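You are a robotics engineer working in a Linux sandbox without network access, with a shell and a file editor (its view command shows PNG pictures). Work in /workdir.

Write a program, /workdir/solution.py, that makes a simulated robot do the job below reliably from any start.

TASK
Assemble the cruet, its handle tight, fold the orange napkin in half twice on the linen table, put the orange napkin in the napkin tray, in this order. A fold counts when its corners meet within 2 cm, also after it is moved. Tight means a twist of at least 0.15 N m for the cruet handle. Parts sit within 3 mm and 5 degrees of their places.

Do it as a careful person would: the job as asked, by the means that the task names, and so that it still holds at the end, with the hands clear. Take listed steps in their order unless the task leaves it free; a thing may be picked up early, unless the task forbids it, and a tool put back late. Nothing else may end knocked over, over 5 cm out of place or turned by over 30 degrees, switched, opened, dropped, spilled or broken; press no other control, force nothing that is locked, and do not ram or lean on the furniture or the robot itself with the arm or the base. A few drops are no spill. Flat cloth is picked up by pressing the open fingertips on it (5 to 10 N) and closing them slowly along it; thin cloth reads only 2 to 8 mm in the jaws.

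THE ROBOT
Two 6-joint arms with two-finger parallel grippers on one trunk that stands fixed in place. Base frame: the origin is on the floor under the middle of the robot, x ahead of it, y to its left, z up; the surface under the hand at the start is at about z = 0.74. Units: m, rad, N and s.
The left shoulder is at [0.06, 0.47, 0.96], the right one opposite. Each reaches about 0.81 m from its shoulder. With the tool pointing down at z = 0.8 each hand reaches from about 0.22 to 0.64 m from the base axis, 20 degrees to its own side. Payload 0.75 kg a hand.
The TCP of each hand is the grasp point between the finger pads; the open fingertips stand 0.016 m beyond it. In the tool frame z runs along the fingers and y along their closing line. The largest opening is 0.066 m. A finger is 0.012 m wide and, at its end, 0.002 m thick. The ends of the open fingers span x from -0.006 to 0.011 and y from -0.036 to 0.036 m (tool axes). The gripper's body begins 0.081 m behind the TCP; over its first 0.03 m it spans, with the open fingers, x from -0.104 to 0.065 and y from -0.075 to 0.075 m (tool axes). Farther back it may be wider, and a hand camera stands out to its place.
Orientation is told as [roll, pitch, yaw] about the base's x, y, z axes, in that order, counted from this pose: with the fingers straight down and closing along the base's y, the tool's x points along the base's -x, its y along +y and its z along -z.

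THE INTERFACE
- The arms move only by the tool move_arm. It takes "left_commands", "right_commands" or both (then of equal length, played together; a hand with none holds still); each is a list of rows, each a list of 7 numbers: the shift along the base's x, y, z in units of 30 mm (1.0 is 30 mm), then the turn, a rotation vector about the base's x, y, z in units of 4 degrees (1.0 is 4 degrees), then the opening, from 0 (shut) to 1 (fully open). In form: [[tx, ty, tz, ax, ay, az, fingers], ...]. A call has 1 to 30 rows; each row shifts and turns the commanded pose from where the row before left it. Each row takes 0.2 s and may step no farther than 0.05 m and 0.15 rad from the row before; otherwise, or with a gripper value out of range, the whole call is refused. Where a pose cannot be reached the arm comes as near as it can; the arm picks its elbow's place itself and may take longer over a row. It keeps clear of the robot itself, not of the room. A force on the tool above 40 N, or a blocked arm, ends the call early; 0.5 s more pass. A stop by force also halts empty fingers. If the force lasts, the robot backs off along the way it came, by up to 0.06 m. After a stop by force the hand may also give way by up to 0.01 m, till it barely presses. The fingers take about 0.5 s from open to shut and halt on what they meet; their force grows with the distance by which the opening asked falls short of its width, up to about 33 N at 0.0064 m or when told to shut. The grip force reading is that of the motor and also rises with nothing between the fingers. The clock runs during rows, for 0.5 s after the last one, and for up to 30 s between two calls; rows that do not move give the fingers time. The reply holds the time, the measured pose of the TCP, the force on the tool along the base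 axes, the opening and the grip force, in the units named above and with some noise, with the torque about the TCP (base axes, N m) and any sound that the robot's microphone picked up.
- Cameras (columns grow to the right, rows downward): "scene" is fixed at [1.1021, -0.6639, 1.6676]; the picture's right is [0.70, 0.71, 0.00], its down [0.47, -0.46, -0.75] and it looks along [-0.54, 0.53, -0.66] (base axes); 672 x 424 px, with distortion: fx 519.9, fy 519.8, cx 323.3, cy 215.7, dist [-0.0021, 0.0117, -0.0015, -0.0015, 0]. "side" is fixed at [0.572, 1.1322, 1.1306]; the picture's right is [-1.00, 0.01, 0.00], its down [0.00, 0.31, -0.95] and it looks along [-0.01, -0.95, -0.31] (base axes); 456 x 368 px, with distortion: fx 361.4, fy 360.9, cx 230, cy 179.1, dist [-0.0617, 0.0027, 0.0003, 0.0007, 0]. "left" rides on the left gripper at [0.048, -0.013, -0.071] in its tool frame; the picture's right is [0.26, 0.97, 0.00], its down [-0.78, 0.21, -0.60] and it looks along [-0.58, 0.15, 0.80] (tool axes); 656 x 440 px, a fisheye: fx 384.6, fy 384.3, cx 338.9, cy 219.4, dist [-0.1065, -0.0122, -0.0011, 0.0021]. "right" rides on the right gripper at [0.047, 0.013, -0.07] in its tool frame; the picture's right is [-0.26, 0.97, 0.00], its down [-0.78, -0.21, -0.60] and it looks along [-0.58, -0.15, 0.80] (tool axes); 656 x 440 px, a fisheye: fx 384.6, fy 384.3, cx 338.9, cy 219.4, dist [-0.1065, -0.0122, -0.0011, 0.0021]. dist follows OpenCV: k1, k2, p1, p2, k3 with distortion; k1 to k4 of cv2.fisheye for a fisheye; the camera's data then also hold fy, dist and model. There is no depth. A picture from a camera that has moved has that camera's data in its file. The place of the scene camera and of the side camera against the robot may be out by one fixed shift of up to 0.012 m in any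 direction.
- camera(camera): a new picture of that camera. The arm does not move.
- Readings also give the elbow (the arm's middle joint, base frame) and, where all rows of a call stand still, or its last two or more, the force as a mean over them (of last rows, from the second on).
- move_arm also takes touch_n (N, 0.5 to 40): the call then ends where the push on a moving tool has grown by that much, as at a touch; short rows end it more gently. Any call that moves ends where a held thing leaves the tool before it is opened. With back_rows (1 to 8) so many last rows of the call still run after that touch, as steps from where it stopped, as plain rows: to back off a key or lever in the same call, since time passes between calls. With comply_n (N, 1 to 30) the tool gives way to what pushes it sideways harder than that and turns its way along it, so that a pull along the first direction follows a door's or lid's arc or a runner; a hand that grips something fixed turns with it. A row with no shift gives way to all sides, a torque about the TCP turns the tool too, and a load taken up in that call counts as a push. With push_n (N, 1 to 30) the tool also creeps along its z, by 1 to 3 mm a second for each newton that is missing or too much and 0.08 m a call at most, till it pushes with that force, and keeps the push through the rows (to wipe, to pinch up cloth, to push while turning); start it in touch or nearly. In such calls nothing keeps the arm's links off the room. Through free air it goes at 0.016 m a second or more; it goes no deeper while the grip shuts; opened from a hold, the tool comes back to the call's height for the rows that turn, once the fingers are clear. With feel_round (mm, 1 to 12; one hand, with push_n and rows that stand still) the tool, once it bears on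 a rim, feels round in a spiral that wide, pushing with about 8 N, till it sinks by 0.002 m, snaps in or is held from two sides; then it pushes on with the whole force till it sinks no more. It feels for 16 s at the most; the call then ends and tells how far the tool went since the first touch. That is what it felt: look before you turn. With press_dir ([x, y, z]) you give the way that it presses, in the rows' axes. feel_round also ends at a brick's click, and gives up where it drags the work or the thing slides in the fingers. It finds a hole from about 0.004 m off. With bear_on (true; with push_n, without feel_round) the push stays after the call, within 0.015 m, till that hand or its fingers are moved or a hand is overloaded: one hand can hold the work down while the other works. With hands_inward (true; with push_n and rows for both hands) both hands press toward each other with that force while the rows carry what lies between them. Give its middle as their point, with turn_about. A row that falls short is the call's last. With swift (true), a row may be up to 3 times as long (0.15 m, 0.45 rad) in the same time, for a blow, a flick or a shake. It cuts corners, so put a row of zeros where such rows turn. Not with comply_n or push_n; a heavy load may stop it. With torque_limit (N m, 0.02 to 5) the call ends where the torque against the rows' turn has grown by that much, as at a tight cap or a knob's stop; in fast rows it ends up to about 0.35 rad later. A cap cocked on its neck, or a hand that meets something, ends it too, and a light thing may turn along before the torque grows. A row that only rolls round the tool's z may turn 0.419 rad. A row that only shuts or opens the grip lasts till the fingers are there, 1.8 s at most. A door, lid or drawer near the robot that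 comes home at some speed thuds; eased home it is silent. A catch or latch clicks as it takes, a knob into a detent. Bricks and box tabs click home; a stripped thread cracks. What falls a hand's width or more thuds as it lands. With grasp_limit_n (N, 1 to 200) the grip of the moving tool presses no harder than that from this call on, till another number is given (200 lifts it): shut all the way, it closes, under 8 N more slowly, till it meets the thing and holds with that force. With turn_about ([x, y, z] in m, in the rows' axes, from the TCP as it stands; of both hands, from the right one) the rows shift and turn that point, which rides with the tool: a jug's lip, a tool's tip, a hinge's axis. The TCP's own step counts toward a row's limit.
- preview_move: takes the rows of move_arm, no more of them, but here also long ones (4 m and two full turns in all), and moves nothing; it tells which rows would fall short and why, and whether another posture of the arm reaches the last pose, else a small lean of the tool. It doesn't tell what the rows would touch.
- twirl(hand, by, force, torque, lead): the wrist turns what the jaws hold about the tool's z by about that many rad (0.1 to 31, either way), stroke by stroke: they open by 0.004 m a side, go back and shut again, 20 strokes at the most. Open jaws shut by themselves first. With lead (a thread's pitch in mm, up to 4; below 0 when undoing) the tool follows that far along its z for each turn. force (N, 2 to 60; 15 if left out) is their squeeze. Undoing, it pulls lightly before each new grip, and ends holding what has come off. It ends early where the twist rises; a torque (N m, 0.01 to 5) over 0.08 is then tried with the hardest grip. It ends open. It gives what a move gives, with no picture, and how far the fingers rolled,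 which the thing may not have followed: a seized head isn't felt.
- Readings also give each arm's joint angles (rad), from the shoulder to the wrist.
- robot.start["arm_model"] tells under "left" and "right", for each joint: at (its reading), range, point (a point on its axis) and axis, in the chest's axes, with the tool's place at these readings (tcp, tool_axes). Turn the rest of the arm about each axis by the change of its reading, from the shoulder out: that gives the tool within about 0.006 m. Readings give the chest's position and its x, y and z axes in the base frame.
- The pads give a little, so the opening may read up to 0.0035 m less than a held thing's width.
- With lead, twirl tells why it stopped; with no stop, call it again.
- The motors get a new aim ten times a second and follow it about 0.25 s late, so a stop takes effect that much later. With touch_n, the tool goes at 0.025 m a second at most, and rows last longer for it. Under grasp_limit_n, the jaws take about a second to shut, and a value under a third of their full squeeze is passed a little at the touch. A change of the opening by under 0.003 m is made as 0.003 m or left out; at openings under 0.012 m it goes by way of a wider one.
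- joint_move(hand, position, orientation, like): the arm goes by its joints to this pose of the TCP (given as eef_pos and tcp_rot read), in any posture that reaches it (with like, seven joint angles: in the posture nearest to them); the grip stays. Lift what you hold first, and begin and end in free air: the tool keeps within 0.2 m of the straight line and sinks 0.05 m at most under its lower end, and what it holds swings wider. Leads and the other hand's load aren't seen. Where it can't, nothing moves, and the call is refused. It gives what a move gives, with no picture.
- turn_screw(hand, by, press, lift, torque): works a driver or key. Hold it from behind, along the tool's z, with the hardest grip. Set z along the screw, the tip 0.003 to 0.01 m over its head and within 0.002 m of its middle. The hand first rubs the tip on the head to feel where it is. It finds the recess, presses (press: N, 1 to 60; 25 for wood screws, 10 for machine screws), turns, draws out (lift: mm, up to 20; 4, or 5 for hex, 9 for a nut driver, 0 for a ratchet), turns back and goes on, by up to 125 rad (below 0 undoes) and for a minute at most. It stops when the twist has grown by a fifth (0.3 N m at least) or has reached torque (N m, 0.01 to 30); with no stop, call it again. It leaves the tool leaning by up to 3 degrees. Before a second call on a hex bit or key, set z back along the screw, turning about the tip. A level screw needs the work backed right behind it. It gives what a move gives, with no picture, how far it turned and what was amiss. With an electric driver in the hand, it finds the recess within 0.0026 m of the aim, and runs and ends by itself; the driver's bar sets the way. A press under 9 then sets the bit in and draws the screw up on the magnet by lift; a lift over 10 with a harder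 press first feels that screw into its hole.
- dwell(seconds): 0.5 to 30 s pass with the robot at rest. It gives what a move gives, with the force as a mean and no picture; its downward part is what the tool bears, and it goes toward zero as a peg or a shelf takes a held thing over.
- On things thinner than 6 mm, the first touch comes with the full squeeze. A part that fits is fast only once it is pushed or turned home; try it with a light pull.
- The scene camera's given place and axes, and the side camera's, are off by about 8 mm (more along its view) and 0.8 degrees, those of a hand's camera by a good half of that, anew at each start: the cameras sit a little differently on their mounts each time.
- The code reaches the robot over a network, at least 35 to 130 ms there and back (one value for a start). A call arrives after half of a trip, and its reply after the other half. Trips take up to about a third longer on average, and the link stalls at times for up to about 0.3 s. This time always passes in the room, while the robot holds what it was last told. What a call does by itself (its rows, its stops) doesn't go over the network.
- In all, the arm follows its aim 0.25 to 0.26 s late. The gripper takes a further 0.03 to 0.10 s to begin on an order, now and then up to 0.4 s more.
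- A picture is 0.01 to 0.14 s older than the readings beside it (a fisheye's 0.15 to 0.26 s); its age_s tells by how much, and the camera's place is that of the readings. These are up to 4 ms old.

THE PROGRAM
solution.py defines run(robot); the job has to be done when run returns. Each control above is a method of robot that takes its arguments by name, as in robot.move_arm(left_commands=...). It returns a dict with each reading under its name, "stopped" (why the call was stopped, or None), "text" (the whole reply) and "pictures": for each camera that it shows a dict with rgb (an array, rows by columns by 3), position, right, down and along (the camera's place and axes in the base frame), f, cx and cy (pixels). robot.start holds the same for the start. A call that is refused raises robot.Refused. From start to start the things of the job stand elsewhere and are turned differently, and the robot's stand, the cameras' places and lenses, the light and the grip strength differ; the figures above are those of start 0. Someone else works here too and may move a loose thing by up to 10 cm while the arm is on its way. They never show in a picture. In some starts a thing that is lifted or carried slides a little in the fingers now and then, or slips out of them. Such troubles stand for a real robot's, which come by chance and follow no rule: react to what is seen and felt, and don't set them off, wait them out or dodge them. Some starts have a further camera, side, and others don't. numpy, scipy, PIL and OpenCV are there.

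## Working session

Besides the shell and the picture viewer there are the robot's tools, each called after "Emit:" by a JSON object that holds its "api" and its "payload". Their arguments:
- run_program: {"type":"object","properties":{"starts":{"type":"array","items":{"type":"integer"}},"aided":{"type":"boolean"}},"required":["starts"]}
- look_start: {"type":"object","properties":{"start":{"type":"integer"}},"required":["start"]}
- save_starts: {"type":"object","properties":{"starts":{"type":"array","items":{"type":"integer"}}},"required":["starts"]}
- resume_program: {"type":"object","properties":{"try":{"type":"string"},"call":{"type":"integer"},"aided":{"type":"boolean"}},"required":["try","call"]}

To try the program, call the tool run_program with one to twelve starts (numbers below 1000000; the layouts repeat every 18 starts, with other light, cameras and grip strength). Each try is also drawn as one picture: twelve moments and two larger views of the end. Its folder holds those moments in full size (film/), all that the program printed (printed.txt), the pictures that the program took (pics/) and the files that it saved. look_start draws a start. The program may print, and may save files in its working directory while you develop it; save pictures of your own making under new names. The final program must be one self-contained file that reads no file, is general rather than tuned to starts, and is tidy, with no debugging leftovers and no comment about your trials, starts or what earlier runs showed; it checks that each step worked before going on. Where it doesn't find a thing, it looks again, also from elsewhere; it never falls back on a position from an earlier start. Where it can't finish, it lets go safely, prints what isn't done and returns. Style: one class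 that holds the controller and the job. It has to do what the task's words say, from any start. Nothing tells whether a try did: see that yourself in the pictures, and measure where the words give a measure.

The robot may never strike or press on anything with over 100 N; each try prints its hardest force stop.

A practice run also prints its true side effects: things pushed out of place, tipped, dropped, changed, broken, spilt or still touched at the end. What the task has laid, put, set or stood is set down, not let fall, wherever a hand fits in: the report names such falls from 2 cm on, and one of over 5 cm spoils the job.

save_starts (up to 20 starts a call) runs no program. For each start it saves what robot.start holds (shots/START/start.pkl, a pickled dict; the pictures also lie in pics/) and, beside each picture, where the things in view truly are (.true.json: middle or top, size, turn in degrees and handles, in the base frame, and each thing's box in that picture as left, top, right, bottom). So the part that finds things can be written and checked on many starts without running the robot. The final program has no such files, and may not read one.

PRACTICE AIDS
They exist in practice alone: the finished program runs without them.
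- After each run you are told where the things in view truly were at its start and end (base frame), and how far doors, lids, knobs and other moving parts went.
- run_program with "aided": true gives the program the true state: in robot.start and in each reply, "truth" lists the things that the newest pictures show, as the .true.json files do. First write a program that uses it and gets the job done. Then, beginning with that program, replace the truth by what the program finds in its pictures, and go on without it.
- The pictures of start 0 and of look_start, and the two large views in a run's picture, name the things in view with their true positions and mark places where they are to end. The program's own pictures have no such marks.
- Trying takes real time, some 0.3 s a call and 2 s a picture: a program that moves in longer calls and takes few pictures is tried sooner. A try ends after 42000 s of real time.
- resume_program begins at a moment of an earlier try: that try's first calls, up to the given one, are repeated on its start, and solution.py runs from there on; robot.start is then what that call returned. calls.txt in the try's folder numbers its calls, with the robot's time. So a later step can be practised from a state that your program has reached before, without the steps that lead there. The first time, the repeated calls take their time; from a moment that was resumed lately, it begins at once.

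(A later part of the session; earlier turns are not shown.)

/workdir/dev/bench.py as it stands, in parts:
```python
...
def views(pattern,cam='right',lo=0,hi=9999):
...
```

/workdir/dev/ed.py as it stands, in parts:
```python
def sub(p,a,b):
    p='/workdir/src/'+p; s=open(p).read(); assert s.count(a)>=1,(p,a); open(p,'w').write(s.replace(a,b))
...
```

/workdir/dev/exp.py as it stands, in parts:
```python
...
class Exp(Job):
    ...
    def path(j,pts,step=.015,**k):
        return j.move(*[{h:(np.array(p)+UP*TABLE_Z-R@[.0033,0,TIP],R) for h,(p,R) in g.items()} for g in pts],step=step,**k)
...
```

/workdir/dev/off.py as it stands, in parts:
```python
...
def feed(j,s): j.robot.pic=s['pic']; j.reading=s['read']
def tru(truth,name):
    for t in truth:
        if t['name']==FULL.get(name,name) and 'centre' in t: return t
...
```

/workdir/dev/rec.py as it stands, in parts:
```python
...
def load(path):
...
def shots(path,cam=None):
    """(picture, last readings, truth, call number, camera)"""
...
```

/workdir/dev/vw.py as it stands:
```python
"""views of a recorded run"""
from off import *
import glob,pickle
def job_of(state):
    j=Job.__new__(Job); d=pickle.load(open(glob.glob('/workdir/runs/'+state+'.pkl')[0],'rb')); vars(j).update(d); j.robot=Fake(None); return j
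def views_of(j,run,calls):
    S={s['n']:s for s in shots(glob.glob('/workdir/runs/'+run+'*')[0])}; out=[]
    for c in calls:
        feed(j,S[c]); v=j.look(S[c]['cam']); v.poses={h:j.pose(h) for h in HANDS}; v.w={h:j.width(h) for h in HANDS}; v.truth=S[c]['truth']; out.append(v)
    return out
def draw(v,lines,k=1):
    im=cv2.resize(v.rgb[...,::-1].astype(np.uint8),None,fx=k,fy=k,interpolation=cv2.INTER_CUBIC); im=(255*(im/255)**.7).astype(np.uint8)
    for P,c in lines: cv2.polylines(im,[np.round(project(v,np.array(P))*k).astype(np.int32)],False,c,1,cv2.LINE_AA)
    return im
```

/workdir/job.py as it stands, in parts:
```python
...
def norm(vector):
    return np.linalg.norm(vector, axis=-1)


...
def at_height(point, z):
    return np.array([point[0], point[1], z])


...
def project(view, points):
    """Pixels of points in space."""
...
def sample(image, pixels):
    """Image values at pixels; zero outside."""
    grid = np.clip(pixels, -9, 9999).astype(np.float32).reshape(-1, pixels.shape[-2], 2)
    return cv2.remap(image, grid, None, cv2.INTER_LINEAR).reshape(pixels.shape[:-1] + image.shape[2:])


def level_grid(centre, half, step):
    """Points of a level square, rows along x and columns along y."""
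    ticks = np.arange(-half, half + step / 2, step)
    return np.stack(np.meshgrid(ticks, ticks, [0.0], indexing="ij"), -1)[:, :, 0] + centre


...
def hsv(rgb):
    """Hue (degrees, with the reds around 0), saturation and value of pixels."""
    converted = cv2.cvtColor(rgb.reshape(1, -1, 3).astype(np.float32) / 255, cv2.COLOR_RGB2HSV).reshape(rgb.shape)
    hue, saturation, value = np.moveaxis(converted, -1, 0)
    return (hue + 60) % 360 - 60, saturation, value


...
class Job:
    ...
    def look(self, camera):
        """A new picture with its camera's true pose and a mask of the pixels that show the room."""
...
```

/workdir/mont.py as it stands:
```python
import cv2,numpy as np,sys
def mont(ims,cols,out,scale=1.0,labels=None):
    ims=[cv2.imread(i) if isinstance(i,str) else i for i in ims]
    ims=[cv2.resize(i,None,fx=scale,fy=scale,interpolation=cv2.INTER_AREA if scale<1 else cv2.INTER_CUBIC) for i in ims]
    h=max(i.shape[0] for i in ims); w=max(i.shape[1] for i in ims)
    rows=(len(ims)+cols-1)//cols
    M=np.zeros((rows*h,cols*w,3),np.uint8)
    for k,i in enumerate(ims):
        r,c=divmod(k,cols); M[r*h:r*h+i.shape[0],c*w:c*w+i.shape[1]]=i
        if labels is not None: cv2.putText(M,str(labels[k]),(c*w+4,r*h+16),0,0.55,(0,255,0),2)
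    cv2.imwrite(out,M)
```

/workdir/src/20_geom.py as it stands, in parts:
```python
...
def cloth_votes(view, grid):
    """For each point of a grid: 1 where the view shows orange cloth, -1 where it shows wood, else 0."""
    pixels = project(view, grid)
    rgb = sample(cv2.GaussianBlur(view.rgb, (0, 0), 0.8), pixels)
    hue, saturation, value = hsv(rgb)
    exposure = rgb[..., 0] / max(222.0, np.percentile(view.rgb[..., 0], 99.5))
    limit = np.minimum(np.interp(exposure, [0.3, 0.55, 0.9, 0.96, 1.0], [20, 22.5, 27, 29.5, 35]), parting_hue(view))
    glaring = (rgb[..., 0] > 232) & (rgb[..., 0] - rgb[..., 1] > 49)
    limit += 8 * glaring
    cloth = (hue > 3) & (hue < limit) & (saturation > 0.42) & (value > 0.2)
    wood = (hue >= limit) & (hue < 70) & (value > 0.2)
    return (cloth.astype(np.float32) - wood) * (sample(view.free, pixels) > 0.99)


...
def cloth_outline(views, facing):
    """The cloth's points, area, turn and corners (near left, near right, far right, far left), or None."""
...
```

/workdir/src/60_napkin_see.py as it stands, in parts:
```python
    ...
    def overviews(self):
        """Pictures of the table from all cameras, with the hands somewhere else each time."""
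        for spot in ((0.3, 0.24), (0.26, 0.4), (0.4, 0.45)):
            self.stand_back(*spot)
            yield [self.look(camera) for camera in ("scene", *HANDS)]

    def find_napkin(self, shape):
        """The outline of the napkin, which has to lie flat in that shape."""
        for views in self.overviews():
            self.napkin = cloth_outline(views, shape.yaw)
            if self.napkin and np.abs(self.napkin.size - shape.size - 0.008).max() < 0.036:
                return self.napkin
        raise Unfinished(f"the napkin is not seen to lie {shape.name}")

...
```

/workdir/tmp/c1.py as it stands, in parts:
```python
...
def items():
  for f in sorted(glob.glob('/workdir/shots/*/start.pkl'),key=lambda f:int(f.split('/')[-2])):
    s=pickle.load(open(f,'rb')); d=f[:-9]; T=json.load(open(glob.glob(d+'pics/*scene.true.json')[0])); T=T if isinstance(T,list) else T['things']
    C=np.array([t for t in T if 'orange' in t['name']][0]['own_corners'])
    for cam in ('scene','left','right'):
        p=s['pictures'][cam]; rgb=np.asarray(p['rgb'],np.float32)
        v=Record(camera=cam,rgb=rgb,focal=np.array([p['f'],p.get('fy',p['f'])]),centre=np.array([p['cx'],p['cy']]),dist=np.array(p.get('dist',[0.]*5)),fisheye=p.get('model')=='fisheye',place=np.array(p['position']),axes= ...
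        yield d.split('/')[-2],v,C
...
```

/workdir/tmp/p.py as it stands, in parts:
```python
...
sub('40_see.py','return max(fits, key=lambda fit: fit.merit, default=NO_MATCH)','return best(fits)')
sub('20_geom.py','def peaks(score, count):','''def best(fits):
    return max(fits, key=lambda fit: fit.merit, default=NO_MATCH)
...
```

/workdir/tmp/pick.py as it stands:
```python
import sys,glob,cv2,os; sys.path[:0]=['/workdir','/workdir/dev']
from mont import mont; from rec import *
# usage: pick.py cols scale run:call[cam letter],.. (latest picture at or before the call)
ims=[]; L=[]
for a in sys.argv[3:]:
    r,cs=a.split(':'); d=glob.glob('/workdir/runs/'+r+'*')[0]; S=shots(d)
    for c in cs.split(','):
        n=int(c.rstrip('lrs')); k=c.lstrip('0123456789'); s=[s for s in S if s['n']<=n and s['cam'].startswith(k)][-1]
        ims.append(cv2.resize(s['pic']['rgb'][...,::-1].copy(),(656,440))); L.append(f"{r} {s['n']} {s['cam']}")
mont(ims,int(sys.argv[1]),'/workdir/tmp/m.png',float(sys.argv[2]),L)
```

View /workdir/tmp/m.png

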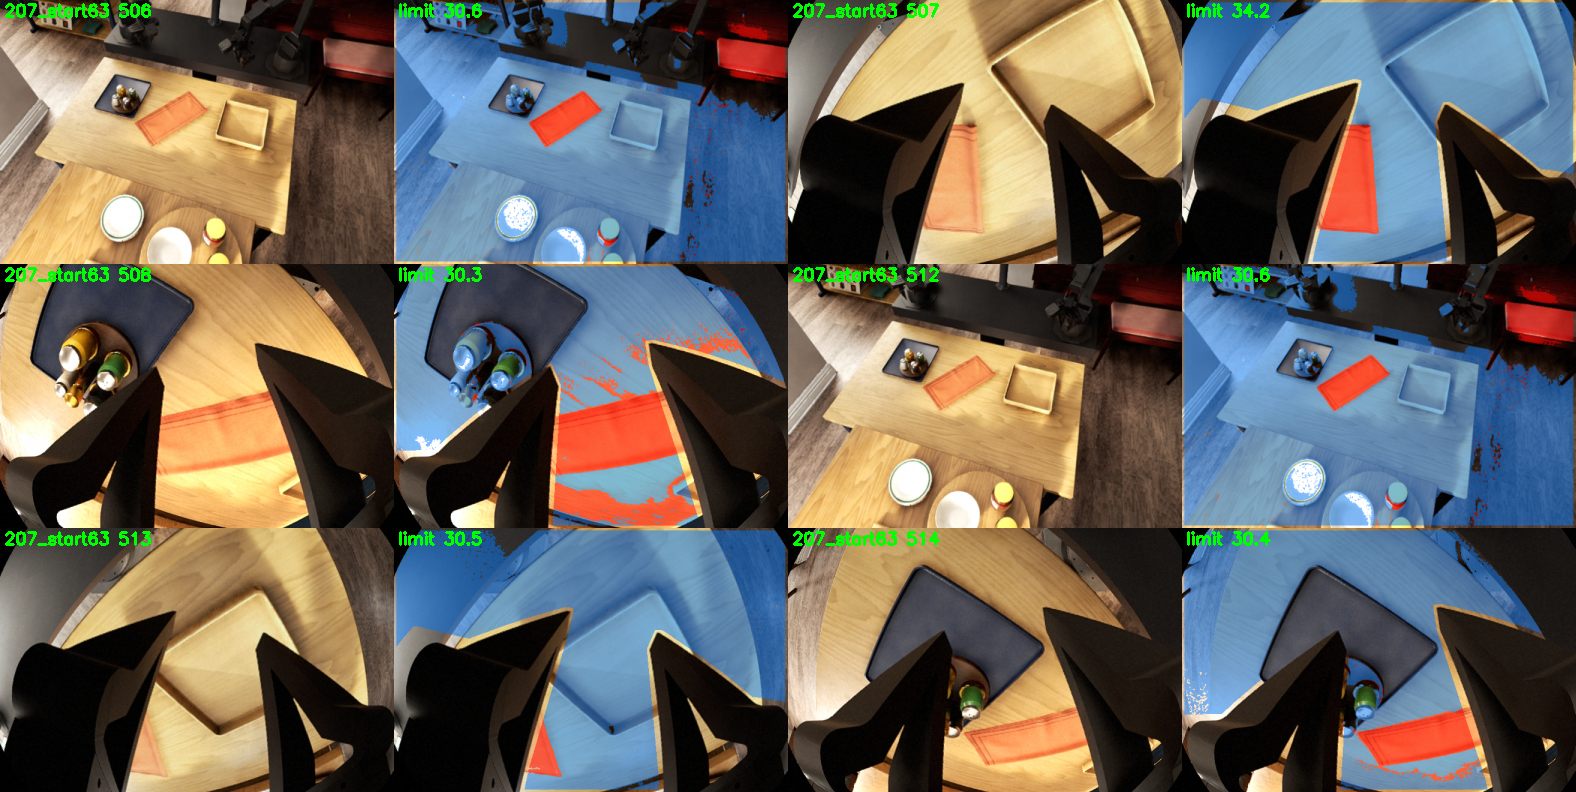

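```bash
cd /workdir; grep -l "cloth_votes\|parting_hue" tmp/*.py dev/*.py | head -30; ls runs | wc -l; du -sh runs; df -h . | tail -1; cat dev/off.py
```

```text
tmp/70_old.py
tmp/70_scoopflip.py
tmp/70_v105.py
tmp/70_v115.py
tmp/70_v117.py
tmp/70_v121.py
tmp/70_v137.py
tmp/c2.py
tmp/d1.py
tmp/d5.py
tmp/d6.py
tmp/d7.py
tmp/d8.py
tmp/d9.py
tmp/f1.py
tmp/h4.py
tmp/hs1.py
tmp/hs2.py
tmp/hs3.py
tmp/job_143.py
tmp/job_old.py
tmp/m1.py
tmp/p2.py
tmp/v1.py
tmp/vo.py
dev/n4.py
dev/x2.py
dev/x3.py
320
15G	runs
/dev/vda        252G   18G   65G  21% /
"""offline: Job fed from recorded pictures"""
import sys; sys.path[:0]=['/workdir/dev','/workdir']
from rec import *; from mont import *; from job import *; import job, json, time
np.set_printoptions(precision=1,suppress=True,linewidth=200,sign=' ',floatmode='fixed')
FULL=dict(column='cruet column',handle='cruet handle',mustard='mustard pot',oregano='oregano pot',pepper='pepper pot',salt='salt pot',stand='cruet stand')
class Fake:
    def __init__(s,start): s.start=start; s.pic=None
    def camera(s,camera): return {'pictures':{camera:s.pic or s.start['pictures'][camera]}}
def feed(j,s): j.robot.pic=s['pic']; j.reading=s['read']
def tru(truth,name):
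    for t in truth:
        if t['name']==FULL.get(name,name) and 'centre' in t: return t
def foot(truth,name):
    t=tru(truth,name); return at_height(t['centre'],t['foot_top_z'][0])
def overlay(view,items,k=1):
    im=cv2.resize(view.rgb[...,::-1].astype(np.uint8),None,fx=k,fy=k,interpolation=cv2.INTER_CUBIC)
    for shape,place,axes in items:
        P=outline(shape,(view.place-place)@axes)[0]
        for u in project(view,place+P@axes.T): cv2.circle(im,tuple(np.round(((u+.5)*k-.5)*8).astype(int)),5,(255,255,0),-1,cv2.LINE_AA,3)
    return im
```

```bash
cd /workdir && cat dev/rec.py | head -70; ls runs | sed 's/.*start//' | sort -n | uniq -c | awk '{printf "%s:%s ",$2,$1}'; python3 - <<'E'
import sys; sys.path[:0]=['/workdir/dev','/workdir']
from vw import *
S=shots('runs/207_start63'); s=[s for s in S if s['n']==506][0]
for t in s['truth']: print(t)
E
```

```text
"""dev-only recorder around robot"""
import pickle, time, numpy as np
class Rec:
    def __init__(s,robot):
        s._r=robot; s.start=robot.start; s.Refused=robot.Refused; s.f=open('log.pkl','wb'); s.n=0
        s.truth=robot.start.get('truth'); s._d(('start',{},robot.start))
    def _d(s,x):
        pickle.dump(x,s.f); s.f.flush()
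    def note(s,k,v=None): s._d(('note',{'k':k},v))
    def true(s,name):
        for t in s.truth or []:
            if t['name']==name and 'centre' in t: return t
    def __getattr__(s,name):
        fn=getattr(s._r,name)
        def call(**kw):
            r=fn(**kw); s.n+=1
            if r.get('truth'): s.truth=r['truth']
            q={k:v for k,v in r.items() if k!='arm_model'}; q['n']=s.n
            if q.get('pictures'):
                import cv2
                q['pictures']={c:dict(p,rgb=cv2.imencode('.png',p['rgb'])[1]) for c,p in q['pictures'].items()}
            s._d((name,kw,q)); return r
        return call
def load(path):
    import cv2,glob,os
    if isinstance(path,int): path=glob.glob(f'/workdir/runs/{path:03d}_*')[0]
    out=[]
    with open(os.path.join(path,'log.pkl'),'rb') as f:
        while True:
            try: x=pickle.load(f)
            except Exception: break
            if x[0]!='note':
                for p in (x[2].get('pictures') or {}).values():
                    if p['rgb'].ndim<3: p['rgb']=cv2.imdecode(p['rgb'],1)
            out.append(x)
    return out
def shots(path,cam=None):
    """(picture, last readings, truth, call number, camera)"""
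    last=None; out=[]
    for name,kw,r in load(path):
        if name=='note': continue
        if 't' in r and 'right_eef_pos' in r: last=r
        for c,p in (r.get('pictures') or {}).items():
            if cam is None or c==cam: out.append(dict(pic=p,read=last,truth=r.get('truth'),n=r.get('n',0),cam=c))
    return out
0:96 1:10 2:14 3:6 4:10 5:5 6:8 7:5 8:5 9:8 10:1 11:7 12:3 13:2 14:1 15:16 16:2 17:1 18:1 19:1 20:9 21:1 22:6 23:1 24:1 25:1 26:7 27:6 28:19 29:2 30:14 31:1 32:1 33:4 34:1 35:1 36:1 37:1 38:1 39:1 40:1 41:2 42:1 43:1 44:1 45:1 46:1 47:2 48:1 49:1 50:5 51:2 52:3 53:1 54:5 55:2 56:1 57:1 58:1 59:1 60:1 61:1 62:1 63:1 64:1 {'name': 'salt pot', 'centre': [0.522, -0.354, 0.787], 'size': [0.032, 0.032, 0.062], 'yaw': -151.0, 'tilt': 0, 'foot_top_z': [0.756, 0.818]}
{'name': 'pepper pot', 'centre': [0.523, -0.288, 0.787], 'size': [0.042, 0.042, 0.062], 'yaw': -111.0, 'tilt': 0, 'foot_top_z': [0.756, 0.818]}
{'name': 'oregano pot', 'centre': [0.456, -0.288, 0.787], 'size': [0.037, 0.037, 0.062], 'yaw': -103.0, 'tilt': 0, 'foot_top_z': [0.756, 0.818]}
{'name': 'mustard pot', 'centre': [0.457, -0.354, 0.787], 'size': [0.048, 0.048, 0.062], 'yaw': -63.0, 'tilt': 0, 'foot_top_z': [0.756, 0.818]}
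{'name': 'cruet column', 'centre': [0.489, -0.321, 0.783], 'size': [0.021, 0.021, 0.055], 'yaw': -94.0, 'tilt': 0, 'foot_top_z': [0.756, 0.811]}
{'name': 'cruet handle', 'centre': [0.49, -0.321, 0.831], 'size': [0.026, 0.026, 0.041], 'yaw': -124.0, 'tilt': 0, 'foot_top_z': [0.811, 0.852]}
{'name': 'orange napkin', 'centre': [0.501, -0.048, 0.741], 'corners': [[0.596, -0.223, 0.741], [0.697, -0.08, 0.741], [0.409, 0.126, 0.741], [0.308, -0.016, 0.741]], 'top_z': 0.753, 'own_corners': [[0.311, -0.009, 0.741], [0.591, -0.22, 0.742], [0.596, -0.223, 0.741], [0.308, -0.016, 0.741]], 'lies_open': 0.51}
{'name': 'linen table', 'top': [0.545, -0.02, 0.74], 'size': [1.18, 0.68], 'yaw': -90.0}
{'name': 'napkin tray', 'top': [0.445, 0.32, 0.745], 'size': [0.223, 0.223], 'yaw': -90.0}
{'name': 'napkin tray', 'centre': [0.445, 0.32, 0.755], 'size': [0.235, 0.235, 0.03], 'yaw': -90.0, 'tilt': 0, 'foot_top_z': [0.74, 0.77]}
{'name': 'cruet tray', 'centre': [0.447, -0.358, 0.746], 'size': [0.24, 0.26, 0.012], 'yaw': -90.0, 'tilt': 0, 'foot_top_z': [0.74, 0.752]}
{'name': 'cruet stand', 'centre': [0.49, -0.321, 0.783], 'size': [0.154, 0.154, 0.078], 'yaw': -90.0, 'tilt': 0, 'foot_top_z': [0.744, 0.822]}
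```

```bash
cd /workdir && cat > tmp/cd1.py <<'E'
import sys; sys.path[:0]=['/workdir/dev','/workdir']
from vw import *
import os,re
by={}
for d in sorted(glob.glob('runs/*')):
    st=[f for f in glob.glob(d+'/*.pkl') if 'log' not in f]
    if st and os.path.exists(d+'/log.pkl'):
        k=int(d.split('start')[1]); sz=os.path.getsize(d+'/log.pkl')
        if int(d[5:8])>=100 and sz>by.get(k,(0,))[0]: by[k]=(sz,d,st[0])
rng=np.random.default_rng(0); out=[]
for k,(sz,d,st) in sorted(by.items())[int(sys.argv[1])::2]:
    try: j=job_of(st[5:-4]); S=shots(d)
    except Exception as e: print(d,e); continue
    n=0
    for s in S:
        if s['cam']=='side' or not s['truth']: continue
        t=tru(s['truth'],'orange napkin')
        if not t or t['top_z']>.768 or 'corners' not in t: continue
        C=np.array(t['corners'])
        if len(C)!=4: continue
        feed(j,s)
        try: v=j.look(s['cam'])
        except Exception as e: continue
        G=level_grid(at_height(t['centre'],CLOTH_Z),.36,.004); poly=np.zeros(G.shape[:2],np.uint8)
        cv2.fillConvexPoly(poly,cv2.convexHull(np.round((C[:,1::-1]-G[0,0,1::-1])/.004).astype(np.int32)),1)
        din=cv2.distanceTransform(poly,cv2.DIST_L2,3)*.004; dout=cv2.distanceTransform(1-poly,cv2.DIST_L2,3)*.004
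        dx=.05*(k%18==11); X,Y=G[...,0]-dx,G[...,1]
        table=(X>.23)&(X<.86)&(np.abs(Y+.02)<.56)&~((np.abs(X-.447)<.16)&(Y<-.19))
        px=project(v,G); free=sample(v.free,px)>.99; rgb=sample(cv2.GaussianBlur(v.rgb,(0,0),.8),px); dist=norm(G-v.place)
        def some(m,n):
            I=np.flatnonzero(m&free)
            if len(I)>n: p=1/dist.ravel()[I]**2; I=rng.choice(I,n,replace=False,p=p/p.sum())
            return np.c_[rgb.reshape(-1,3)[I],px.reshape(-1,2)[I]].astype(np.float16)
        out.append(dict(k=k,run=d[5:],n=s['n'],cam=s['cam'],thumb=v.rgb[::6,::6].astype(np.uint8),top=np.percentile(v.rgb[...,0],99.5),h=v.place[2]-.74,
                        cloth=some(din>.024,200),wood=some((dout>.022)&(dout<.14)&table,300))); n+=1
    print(k,n,end='; ',flush=True)
pickle.dump(out,open(f'tmp/cd{sys.argv[1]}.pkl','wb'))
E
python3 tmp/cd1.py 0 > tmp/cd0.txt 2>&1 & python3 tmp/cd1.py 1; wait; cat tmp/cd0.txt; ls -la tmp/cd?.pkl
```

```text
1 31; 3 32; 5 38; 7 31; 9 43; 12 71; 16 73; 19 108; 21 110; 23 105; 25 106; 27 117; 29 82; 31 97; 33 115; 35 109; 37 107; 39 102; 41 107; 43 111; 45 114; 47 107; 49 114; 51 108; 53 113; 55 111; 57 65; 59 110; 61 110; 63 136; 0 29; 2 84; 4 64; 6 40; 8 35; 11 76; 15 70; 18 116; 20 113; 22 321; 24 108; 26 385; 28 102; 30 120; 32 112; 34 103; 36 107; 38 110; 40 113; 42 114; 44 110; 46 107; 48 115; 50 128; 52 130; 54 106; 56 55; 58 110; 60 117; 62 119; 64 108; -rw-r--r-- 1 agent agent 102550666 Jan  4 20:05 tmp/cd0.pkl
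-rw-r--r-- 1 agent agent  80831105 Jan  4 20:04 tmp/cd1.pkl
```

```bash
cd /workdir && cat > tmp/cd2.py <<'E'
import sys; sys.path[:0]=['/workdir/dev','/workdir']
from job import *
import pickle
D=sum([pickle.load(open(f'/workdir/tmp/cd{k}.pkl','rb')) for k in (0,1)],[])
for d in D:
    for c in ('cloth','wood'): d[c]=d[c].astype(np.float32)
def part(d):
    hue, saturation, value = hsv(d['thumb'])
    cloth, wood = [np.median(np.r_[hue[(hue > low) & (hue < high) & (saturation > least) & (value > 0.4)], [usual] * 22]) for low, usual, high, least in ((5, 16, 25, 0.5), (27, 38, 70, 0.25))]
    return 0.35 * cloth + 0.65 * wood
def old(d,rgb,glare=0):
    hue, saturation, value = hsv(rgb)
    if 'part' not in d: d['part']=part(d)
    limit = np.minimum(np.interp(rgb[..., 0] / max(222.0,d['top']), [0.3, 0.55, 0.9, 0.96, 1.0], [20, 22.5, 27, 29.5, 35]), d['part'])
    limit += glare * ((rgb[..., 0] > 232) & (rgb[..., 0] - rgb[..., 1] > 49))
    return ((hue > 3) & (hue < limit) & (saturation > 0.42) & (value > 0.2))*1.-((hue >= limit) & (hue < 70) & (value > 0.2))
def evaluate(f,show=6,name=''):
    E=[]
    for d in D:
        c=f(d,d['cloth'][:,:3]) if len(d['cloth'])>60 else np.ones(1); w=f(d,d['wood'][:,:3]) if len(d['wood'])>100 else -np.ones(1)
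        E.append([np.mean(c<0),np.mean(w>0),np.mean(c==0),np.mean(w==0)])
    E=np.array(E); print(name,'mean%',np.round(E.mean(0)*100,2),'pics >5%',(E[:,:2]>.05).sum(0),'>15%',(E[:,:2]>.15).sum(0),'of',len(E))
    for a in (0,1):
        seen=set(); L=[]
        for k in np.argsort(-E[:,a]):
            d=D[k]
            if (d['k'],d['cam']) in seen: continue
            seen.add((d['k'],d['cam'])); L.append(f"{d['run']}:{d['n']}{d['cam'][0]} {E[k,a]:.2f}")
            if len(L)>=show: break
        if show: print('   ',('cloth as wood','wood as cloth')[a],*L)
    return E
if __name__=='__main__':
    evaluate(old,8); evaluate(lambda d,x:old(d,x,8),8)
E
python3 tmp/cd2.py
```

```text
 mean% [0.35 0.14 1.43 3.59] pics >5% [105  48] >15% [34  2] of 6310
    cloth as wood 207_start63:88r 0.68 200_start52:422l 0.41 111_start3:42l 0.26 200_start52:454s 0.23 200_start52:456r 0.20 207_start60:144r 0.17 189_start40:427r 0.15 189_start44:121r 0.14
    wood as cloth 142_start27:39r 0.20 189_start46:116r 0.15 207_start63:143r 0.14 178_start28:103r 0.14 189_start42:109r 0.12 189_start33:116r 0.10 142_start19:103r 0.10 200_start52:120r 0.10
 mean% [0.18 0.44 1.44 3.59] pics >5% [ 42 111] >15% [ 8 43] of 6310
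    cloth as wood 207_start63:88r 0.37 200_start52:422l 0.25 207_start60:144r 0.17 189_start40:427r 0.15 189_start44:121r 0.14 189_start45:147r 0.12 207_start62:125r 0.11 200_start52:399s 0.10
    wood as cloth 207_start63:39r 0.98 143_start29:221s 0.57 207_start62:369l 0.30 142_start27:39r 0.20 189_start46:116r 0.15 178_start28:103r 0.14 189_start42:109r 0.12 111_start0:0l 0.11
```

```bash
cd /workdir && rm -f tmp/m.png; python3 tmp/pick.py 4 0.55 207_start63:88,39,143 200_start52:422,454,456 143_start29:221 207_start62:369 ; cat > tmp/cd3.py <<'E'
from cd2 import *
np.set_printoptions(precision=0,suppress=True,linewidth=200)
for run,n in (('207_start63',88),('207_start63',39),('207_start63',508),('200_start52',422),('200_start52',454),('200_start52',456),('143_start29',221),('207_start62',369),('111_start3',42)):
    d=[d for d in D if d['run']==run and d['n']==n][0]; print(run,n,d['cam'],'top',d['top'])
    for c in ('cloth','wood'):
        x=d[c][:,:3]
        if len(x)>20:
            x=x[np.argsort(x[:,1])]; print('  ',c,*[np.median(q,0) for q in np.array_split(x,5)])
E
cd tmp && python3 cd3.py
```

```text
207_start63 88 right top 255.0
   cloth [253. 151.  97.] [254. 172. 111.] [254. 190. 125.] [254. 207. 143.] [254. 216. 150.]
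   wood [178. 125.  67.] [192. 140.  77.] [203. 149.  83.] [215. 166.  91.] [252. 199. 114.]
207_start63 39 right top 255.0
   wood [238. 184. 110.] [241. 188. 114.] [244. 191. 116.] [246. 194. 119.] [248. 198. 121.]
207_start63 508 right top 255.0
   cloth [254. 161.  91.] [254. 173.  99.] [254. 179. 104.] [254. 185. 108.] [254. 192. 114.]
   wood [222. 170. 101.] [243. 192. 113.] [253. 202. 126.] [254. 221. 137.] [254. 249. 159.]
200_start52 422 left top 255.0
   cloth [202.  86.  50.] [248. 138.  81.] [254. 172. 105.] [255. 198. 126.] [255. 227. 164.]
   wood [1. 1. 1.] [236. 189. 111.] [242. 198. 119.] [247. 204. 124.] [254. 216. 136.]
200_start52 454 scene top 255.0
   cloth [197.  90.  50.] [237. 127.  74.] [250. 149.  84.] [254. 164.  93.] [254. 184. 109.]
   wood [211. 158.  84.] [222. 174.  99.] [232. 186. 110.] [248. 203. 123.] [253. 215. 139.]
200_start52 456 right top 255.0
   cloth [171.  67.  36.] [246. 130.  72.] [254. 158.  88.] [255. 175.  99.] [255. 199. 119.]
   wood [207. 157.  85.] [226. 181. 102.] [240. 197. 116.] [254. 226. 146.] [255. 238. 157.]
143_start29 221 scene top 255.0
   cloth [31. 21. 17.] [82. 68. 62.] [232.  99.  63.] [254. 119.  74.] [255. 123.  77.]
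   wood [131.  82.  47.] [241. 183. 122.] [253. 197. 135.] [254. 200. 139.] [255. 205. 142.]
207_start62 369 left top 255.0
   cloth [241. 113.  69.] [245. 119.  74.] [248. 123.  77.] [249. 125.  79.] [251. 130.  83.]
   wood [202. 145.  84.] [221. 163.  98.] [230. 175. 107.] [238. 186. 120.] [246. 199. 138.]
111_start3 42 left top 255.0
   cloth [229. 104.  67.] [246. 123.  78.] [253. 136.  87.] [254. 171. 114.] [254. 188. 128.]
   wood [171. 123.  77.] [191. 139.  88.] [200. 151. 100.] [233. 191. 136.] [244. 205. 148.]
```

View /workdir/tmp/m.png

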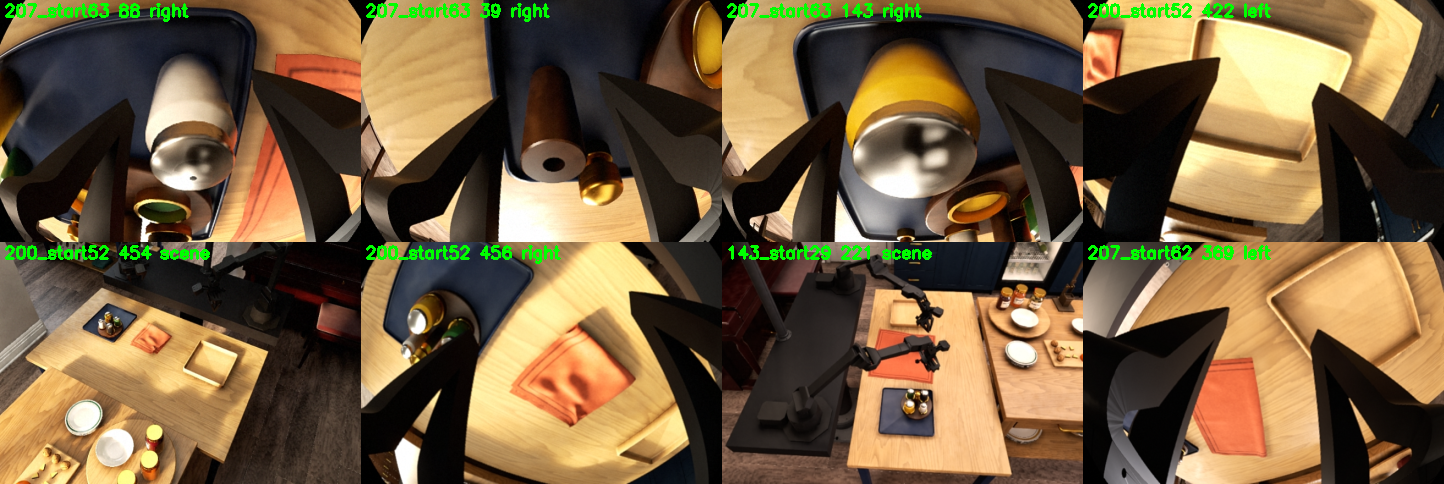

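```bash
cd /workdir/tmp && cat > cd4.py <<'E'
from cd2 import *
import cd2
def mk(rt,dg,unsure=None):
    def f(d,rgb):
        v=old(d,rgb); R,G=rgb[:,0],rgb[:,1]; hue,s,val=hsv(rgb)
        if unsure: v[(R>unsure[0])&(R-G>unsure[1])&(v<0)]=0
        v[(R>rt)&(R-G>dg)&(hue>3)]=1
        return v
    return f
for a in ((245,55),(245,60),(245,64),(250,58),(232,62),(245,60,(250,35)),(245,60,(252,20))):
    evaluate(mk(*a),4,str(a))
E
python3 cd4.py
```

```text
(245, 55) mean% [0.2  0.19 1.39 3.59] pics >5% [57 63] >15% [10 11] of 6310
    cloth as wood 207_start63:88r 0.45 200_start52:422l 0.29 207_start60:144r 0.17 189_start40:427r 0.15
    wood as cloth 143_start29:6s 0.30 142_start27:39r 0.20 207_start63:177r 0.18 189_start46:116r 0.15
(245, 60) mean% [0.23 0.15 1.4  3.59] pics >5% [64 49] >15% [12  2] of 6310
    cloth as wood 207_start63:88r 0.48 200_start52:422l 0.33 207_start60:144r 0.17 189_start40:427r 0.15
    wood as cloth 142_start27:39r 0.20 189_start46:116r 0.15 207_start63:143r 0.15 178_start28:103r 0.14
(245, 64) mean% [0.26 0.14 1.4  3.59] pics >5% [74 48] >15% [16  2] of 6310
    cloth as wood 207_start63:88r 0.50 200_start52:422l 0.36 207_start60:144r 0.17 200_start52:456r 0.17
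    wood as cloth 142_start27:39r 0.20 189_start46:116r 0.15 207_start63:143r 0.14 178_start28:103r 0.14
(250, 58) mean% [0.22 0.14 1.41 3.59] pics >5% [61 48] >15% [12  2] of 6310
    cloth as wood 207_start63:88r 0.48 200_start52:422l 0.32 207_start60:144r 0.17 189_start40:427r 0.15
    wood as cloth 142_start27:39r 0.20 189_start46:116r 0.15 207_start63:143r 0.14 178_start28:103r 0.14
(232, 62) mean% [0.24 0.15 1.38 3.59] pics >5% [68 52] >15% [13  3] of 6310
    cloth as wood 207_start63:88r 0.49 200_start52:422l 0.34 207_start60:144r 0.17 189_start40:427r 0.15
    wood as cloth 142_start27:39r 0.20 207_start63:143r 0.15 189_start46:116r 0.15 178_start28:103r 0.14
(245, 60, (250, 35)) mean% [0.16 0.15 1.47 4.49] pics >5% [43 49] >15% [4 2] of 6310
    cloth as wood 207_start63:308r 0.19 207_start60:144r 0.17 200_start52:408l 0.16 189_start40:427r 0.15
    wood as cloth 142_start27:39r 0.20 189_start46:116r 0.15 207_start63:143r 0.15 178_start28:103r 0.14
(245, 60, (252, 20)) mean% [0.16 0.15 1.47 6.78] pics >5% [42 49] >15% [3 2] of 6310
    cloth as wood 207_start63:308r 0.19 207_start60:144r 0.17 189_start40:427r 0.15 189_start44:121r 0.14
    wood as cloth 142_start27:39r 0.20 189_start46:116r 0.15 207_start63:143r 0.15 178_start28:103r 0.14
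```

```bash
cd /workdir && cat dev/ed.py | head -20; python3 - <<'E'
import sys; sys.path[:0]=['/workdir/dev']
from ed import *
sub('20_geom.py','''    glaring = (rgb[..., 0] > 232) & (rgb[..., 0] - rgb[..., 1] > 49)''','''    glaring = (rgb[..., 0] > 248) & (rgb[..., 0] - rgb[..., 1] > 59)''')
sub('60_napkin_see.py','''        for views in self.overviews():
            self.napkin = cloth_outline(views, shape.yaw)
            if self.napkin and np.abs(self.napkin.size - shape.size - 0.008).max() < 0.036:
                return self.napkin
''','''        for views in self.overviews():
            for self.napkin in (cloth_outline(views, shape.yaw), cloth_outline(views[:1], shape.yaw)):
                if self.napkin and np.abs(self.napkin.size - shape.size - 0.008).max() < 0.036:
                    return self.napkin
''')
E
./build.sh; cat tmp/g2.py; python3 tmp/g2.py 189 200 204 207 | tail -45
```

```text
def sub(p,a,b):
    p='/workdir/src/'+p; s=open(p).read(); assert s.count(a)>=1,(p,a); open(p,'w').write(s.replace(a,b))
def between(p,a,b,new):
    p='/workdir/src/'+p; s=open(p).read(); i=s.index(a); k=s.index(b,i+1) if b else len(s); open(p,'w').write(s[:i]+new+s[k:])
import sys,re,glob,numpy as np
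np.set_printoptions(precision=0,suppress=True,linewidth=200,sign=' ',floatmode='fixed')
def P(l,k):
    m=re.search(rf' {k}(\[[^\]]*\])',l); return np.array(eval(m[1]),float) if m else np.full(3,np.nan)
f=lambda v:' '.join(f'{x:4.0f}' for x in v)
print('run      fold1(strip) scoopw| lifted  | traced       | 3 traced | shut(tool x,z) | drop | final T | span gap')
A=[]
for r in sys.argv[1:]:
  for d in sorted(glob.glob(f'/workdir/runs/{r}*')):
    T=open(d+'/out.txt').read()
    if 'SAVED held2' not in T or 'fold2 span' not in T: continue
    a=re.findall(r'fold1 0-3(\S+)',T); a=np.array(eval(a[-1])) if a else np.full(2,np.nan)
    L=T[:T.rindex('SAVED pair')].split('\n'); last=lambda k,n=-1:[l for l in L if k in l][n]
    fit,mar,sh=last('] fit'),last('] margin'),last('] shut'); sc=re.search(r'w\[(\d+)',last('] shut',-2))[1]
    dr=[l for l in T[T.rindex('SAVED held2'):].split('\n') if '] drop' in l][0]
    m=re.findall(r'span (\S+) 3-2(\S+) 0-2(\S+) 1-2(\S+)',T)[-1]; t=re.findall(r'tray .*gap (\d+)',T)
    D=lambda l:P(l,0)-P(l,3)
    row=np.r_[-a[1],a[0],D(fit)[:2],D(mar),P(mar,3),D(sh)[[0,2]],D(dr)[[0,2]],np.array(eval(m[2]))-eval(m[1])]; A.append(row)
    print(d[-11:-8]+d[-2:],f(row[:2]),f'{sc:>4}|',f(row[2:4]),'|',f(row[4:7]),'|',f(row[7:10]),'|',f(row[10:12]),'|',f(row[12:14]),'|',f(row[14:]),'|',m[0],t and t[-1],'m',re.search(r'margin (\S+ moved \S+)',mar)[1])
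print('mean ',f(np.nanmean(A,0))); print('sd   ',f(np.nanstd(A,0)))
run      fold1(strip) scoopw| lifted  | traced       | 3 traced | shut(tool x,z) | drop | final T | span gap
18933    7  -11   89|    5   -7 |   -3    2    3 |   18  -10   23 |   -6   -3 |   -2   -1 |    4    2 | 0.129 14 m 25 moved 0
18940    3   -5   59|    2   -2 |   -3    3    3 |   16   -7   26 |   -5   -2 |   -3    0 |    5   -2 | 0.120 7 m 26 moved 0
18941    8   -5   85|   -3    5 |   -8   16    5 |    7    3   25 |  -19    5 |  -21   10 |    9    9 | 0.128 15 m 24 moved 3
18942    6   -8   85|   -2    7 |  -10   12    8 |   17    0   22 |  -28   -4 |  -21   -2 |   10   10 | 0.129 18 m 24 moved 6
18943    7   -7   84|    3   -4 |   -3    4    4 |   19    1   22 |   -6   -1 |   -4   -1 |    4    3 | 0.134 12 m 21 moved 6
18944    3   -1   55|    1    0 |   -2    2    2 |   16    1   27 |   -5   -1 |   -4   -1 |    5    1 | 0.129 12 m 22 moved 6
18945    4    1   22|    2    2 |    1    4    1 |   16   -8   23 |    1    1 |   -1    3 |    1    4 | 0.116 23 m 28 moved 0
18946    4   -1   64|    1    0 |   -2    4    2 |   17   -8   28 |   -4    1 |   -1    2 |    1    0 | 0.124 13 m 27 moved 0
20047    4   -7   19|    0   -2 |   -8   10    9 |   21    0   21 |  -19   -8 |  -12   -4 |   10    9 | 0.129 18 m 24 moved 12
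20048    3   -5   21|    0    1 |   -4    4    2 |   12    4   25 |   -5   -2 |   -6    1 |    3   -2 | 0.127 14 m 24 moved 3
20049    1   -4   43|    0   -3 |   -3    2    3 |   15   -6   26 |   -6   -4 |   -4   -3 |    6    1 | 0.120 15 m 25 moved 0
20050    5   -6   22|   -4   20 |  -10   17    5 |   13    0   27 |  -17   10 |  -15   11 |    0    1 | 0.128 9 m 21 moved 0
20051    3    1   31|   -8   19 |  -11   21    4 |   16   -7   27 |  -20   11 |  -18   13 |   12   22 | 0.153 [] m 22 moved 0
20052    5   -6   21|    0   -2 |   -3    7   14 |   12  -16    9 |  -11    0 |  -15    0 |   18   11 | 0.112 29 m 21 moved 0
20053    5   -6   83|   -1    8 |   -2    8    5 |   13   -7   22 |   -4   -1 |    2    2 |    2    6 | 0.128 8 m 28 moved 0
20054    2   -6   20|   -5    5 |   -9   12    4 |   17    3   23 |  -25   -9 |  -24   -6 |   12    7 | 0.132 26 m 24 moved 2
20450    4   -3   74|    2   -3 |   -3    1    2 |   13    4   26 |   -5   -5 |    1   -3 |    5    1 | 0.131 8 m 22 moved 6
20452    2   -4   45|   -1   -2 |   -3    1    3 |   10   -5   24 |   -3   -5 |    0   -2 |    5    0 | 0.115 15 m 24 moved -7
20454  -46  -32   64|  nan  nan |  nan  nan  nan |  nan  nan  nan |  nan  nan |  nan  nan |  178  -39 | 0.094 [] m 19 moved 12
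20456   -2    0   64|   -2   -1 |   -2    1    6 |   15  -12   21 |   -3   -8 |    2   -3 |    5    2 | 0.120 9 m 29 moved 0
20457   -2   -1   65|   -4    0 |   -5    3    7 |   16   -3   23 |   -8   -4 |   -6   -2 |    7    4 | 0.123 11 m 25 moved 0
20755    5   -7   81|   -6   13 |   -8   12    6 |   19   -3   23 |  -21   -4 |  -19   -3 |   10    7 | 0.120 28 m 26 moved 0
20758    3   -4  104|  nan  nan |   -8   17    0 |   47    6    1 |  -18   15 |  -24    7 |   12   20 | 0.121 88 m 27 moved 13
20759    2   -5   25|   -9   22 |  -10   17    3 |   13   -5   27 |  -23    4 |  -23    8 |   12   18 | 0.132 26 m 25 moved 0
20760    4   -6   22|   -1    3 |  -10   13    8 |   20   -4   23 |  -22   -8 |  -18   -5 |   12   13 | 0.131 20 m 27 moved 9
20761    2   -5   78|   -2    1 |   -4    4    4 |   16   -2   26 |   -2    0 |   -1    1 |    3    5 | 0.126 10 m 22 moved 7
20762    2   -1   63|    1    0 |   -2    2    1 |   18    2   27 |   -4   -1 |   -3    1 |    1    0 | 0.134 27 m 17 moved 9
20764   -1   -3   61|   -2   -1 |   -2    1    4 |   17  -12   21 |   -9   -4 |   -7   -2 |    7    2 | 0.117 17 m 27 moved 0
mean     2   -5   -1    3   -5    7    4   17   -3   23  -11   -1   -9    1   13    4
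sd       9    6    3    7    3    6    3    7    6    6    8    6    9    5   32   10
```

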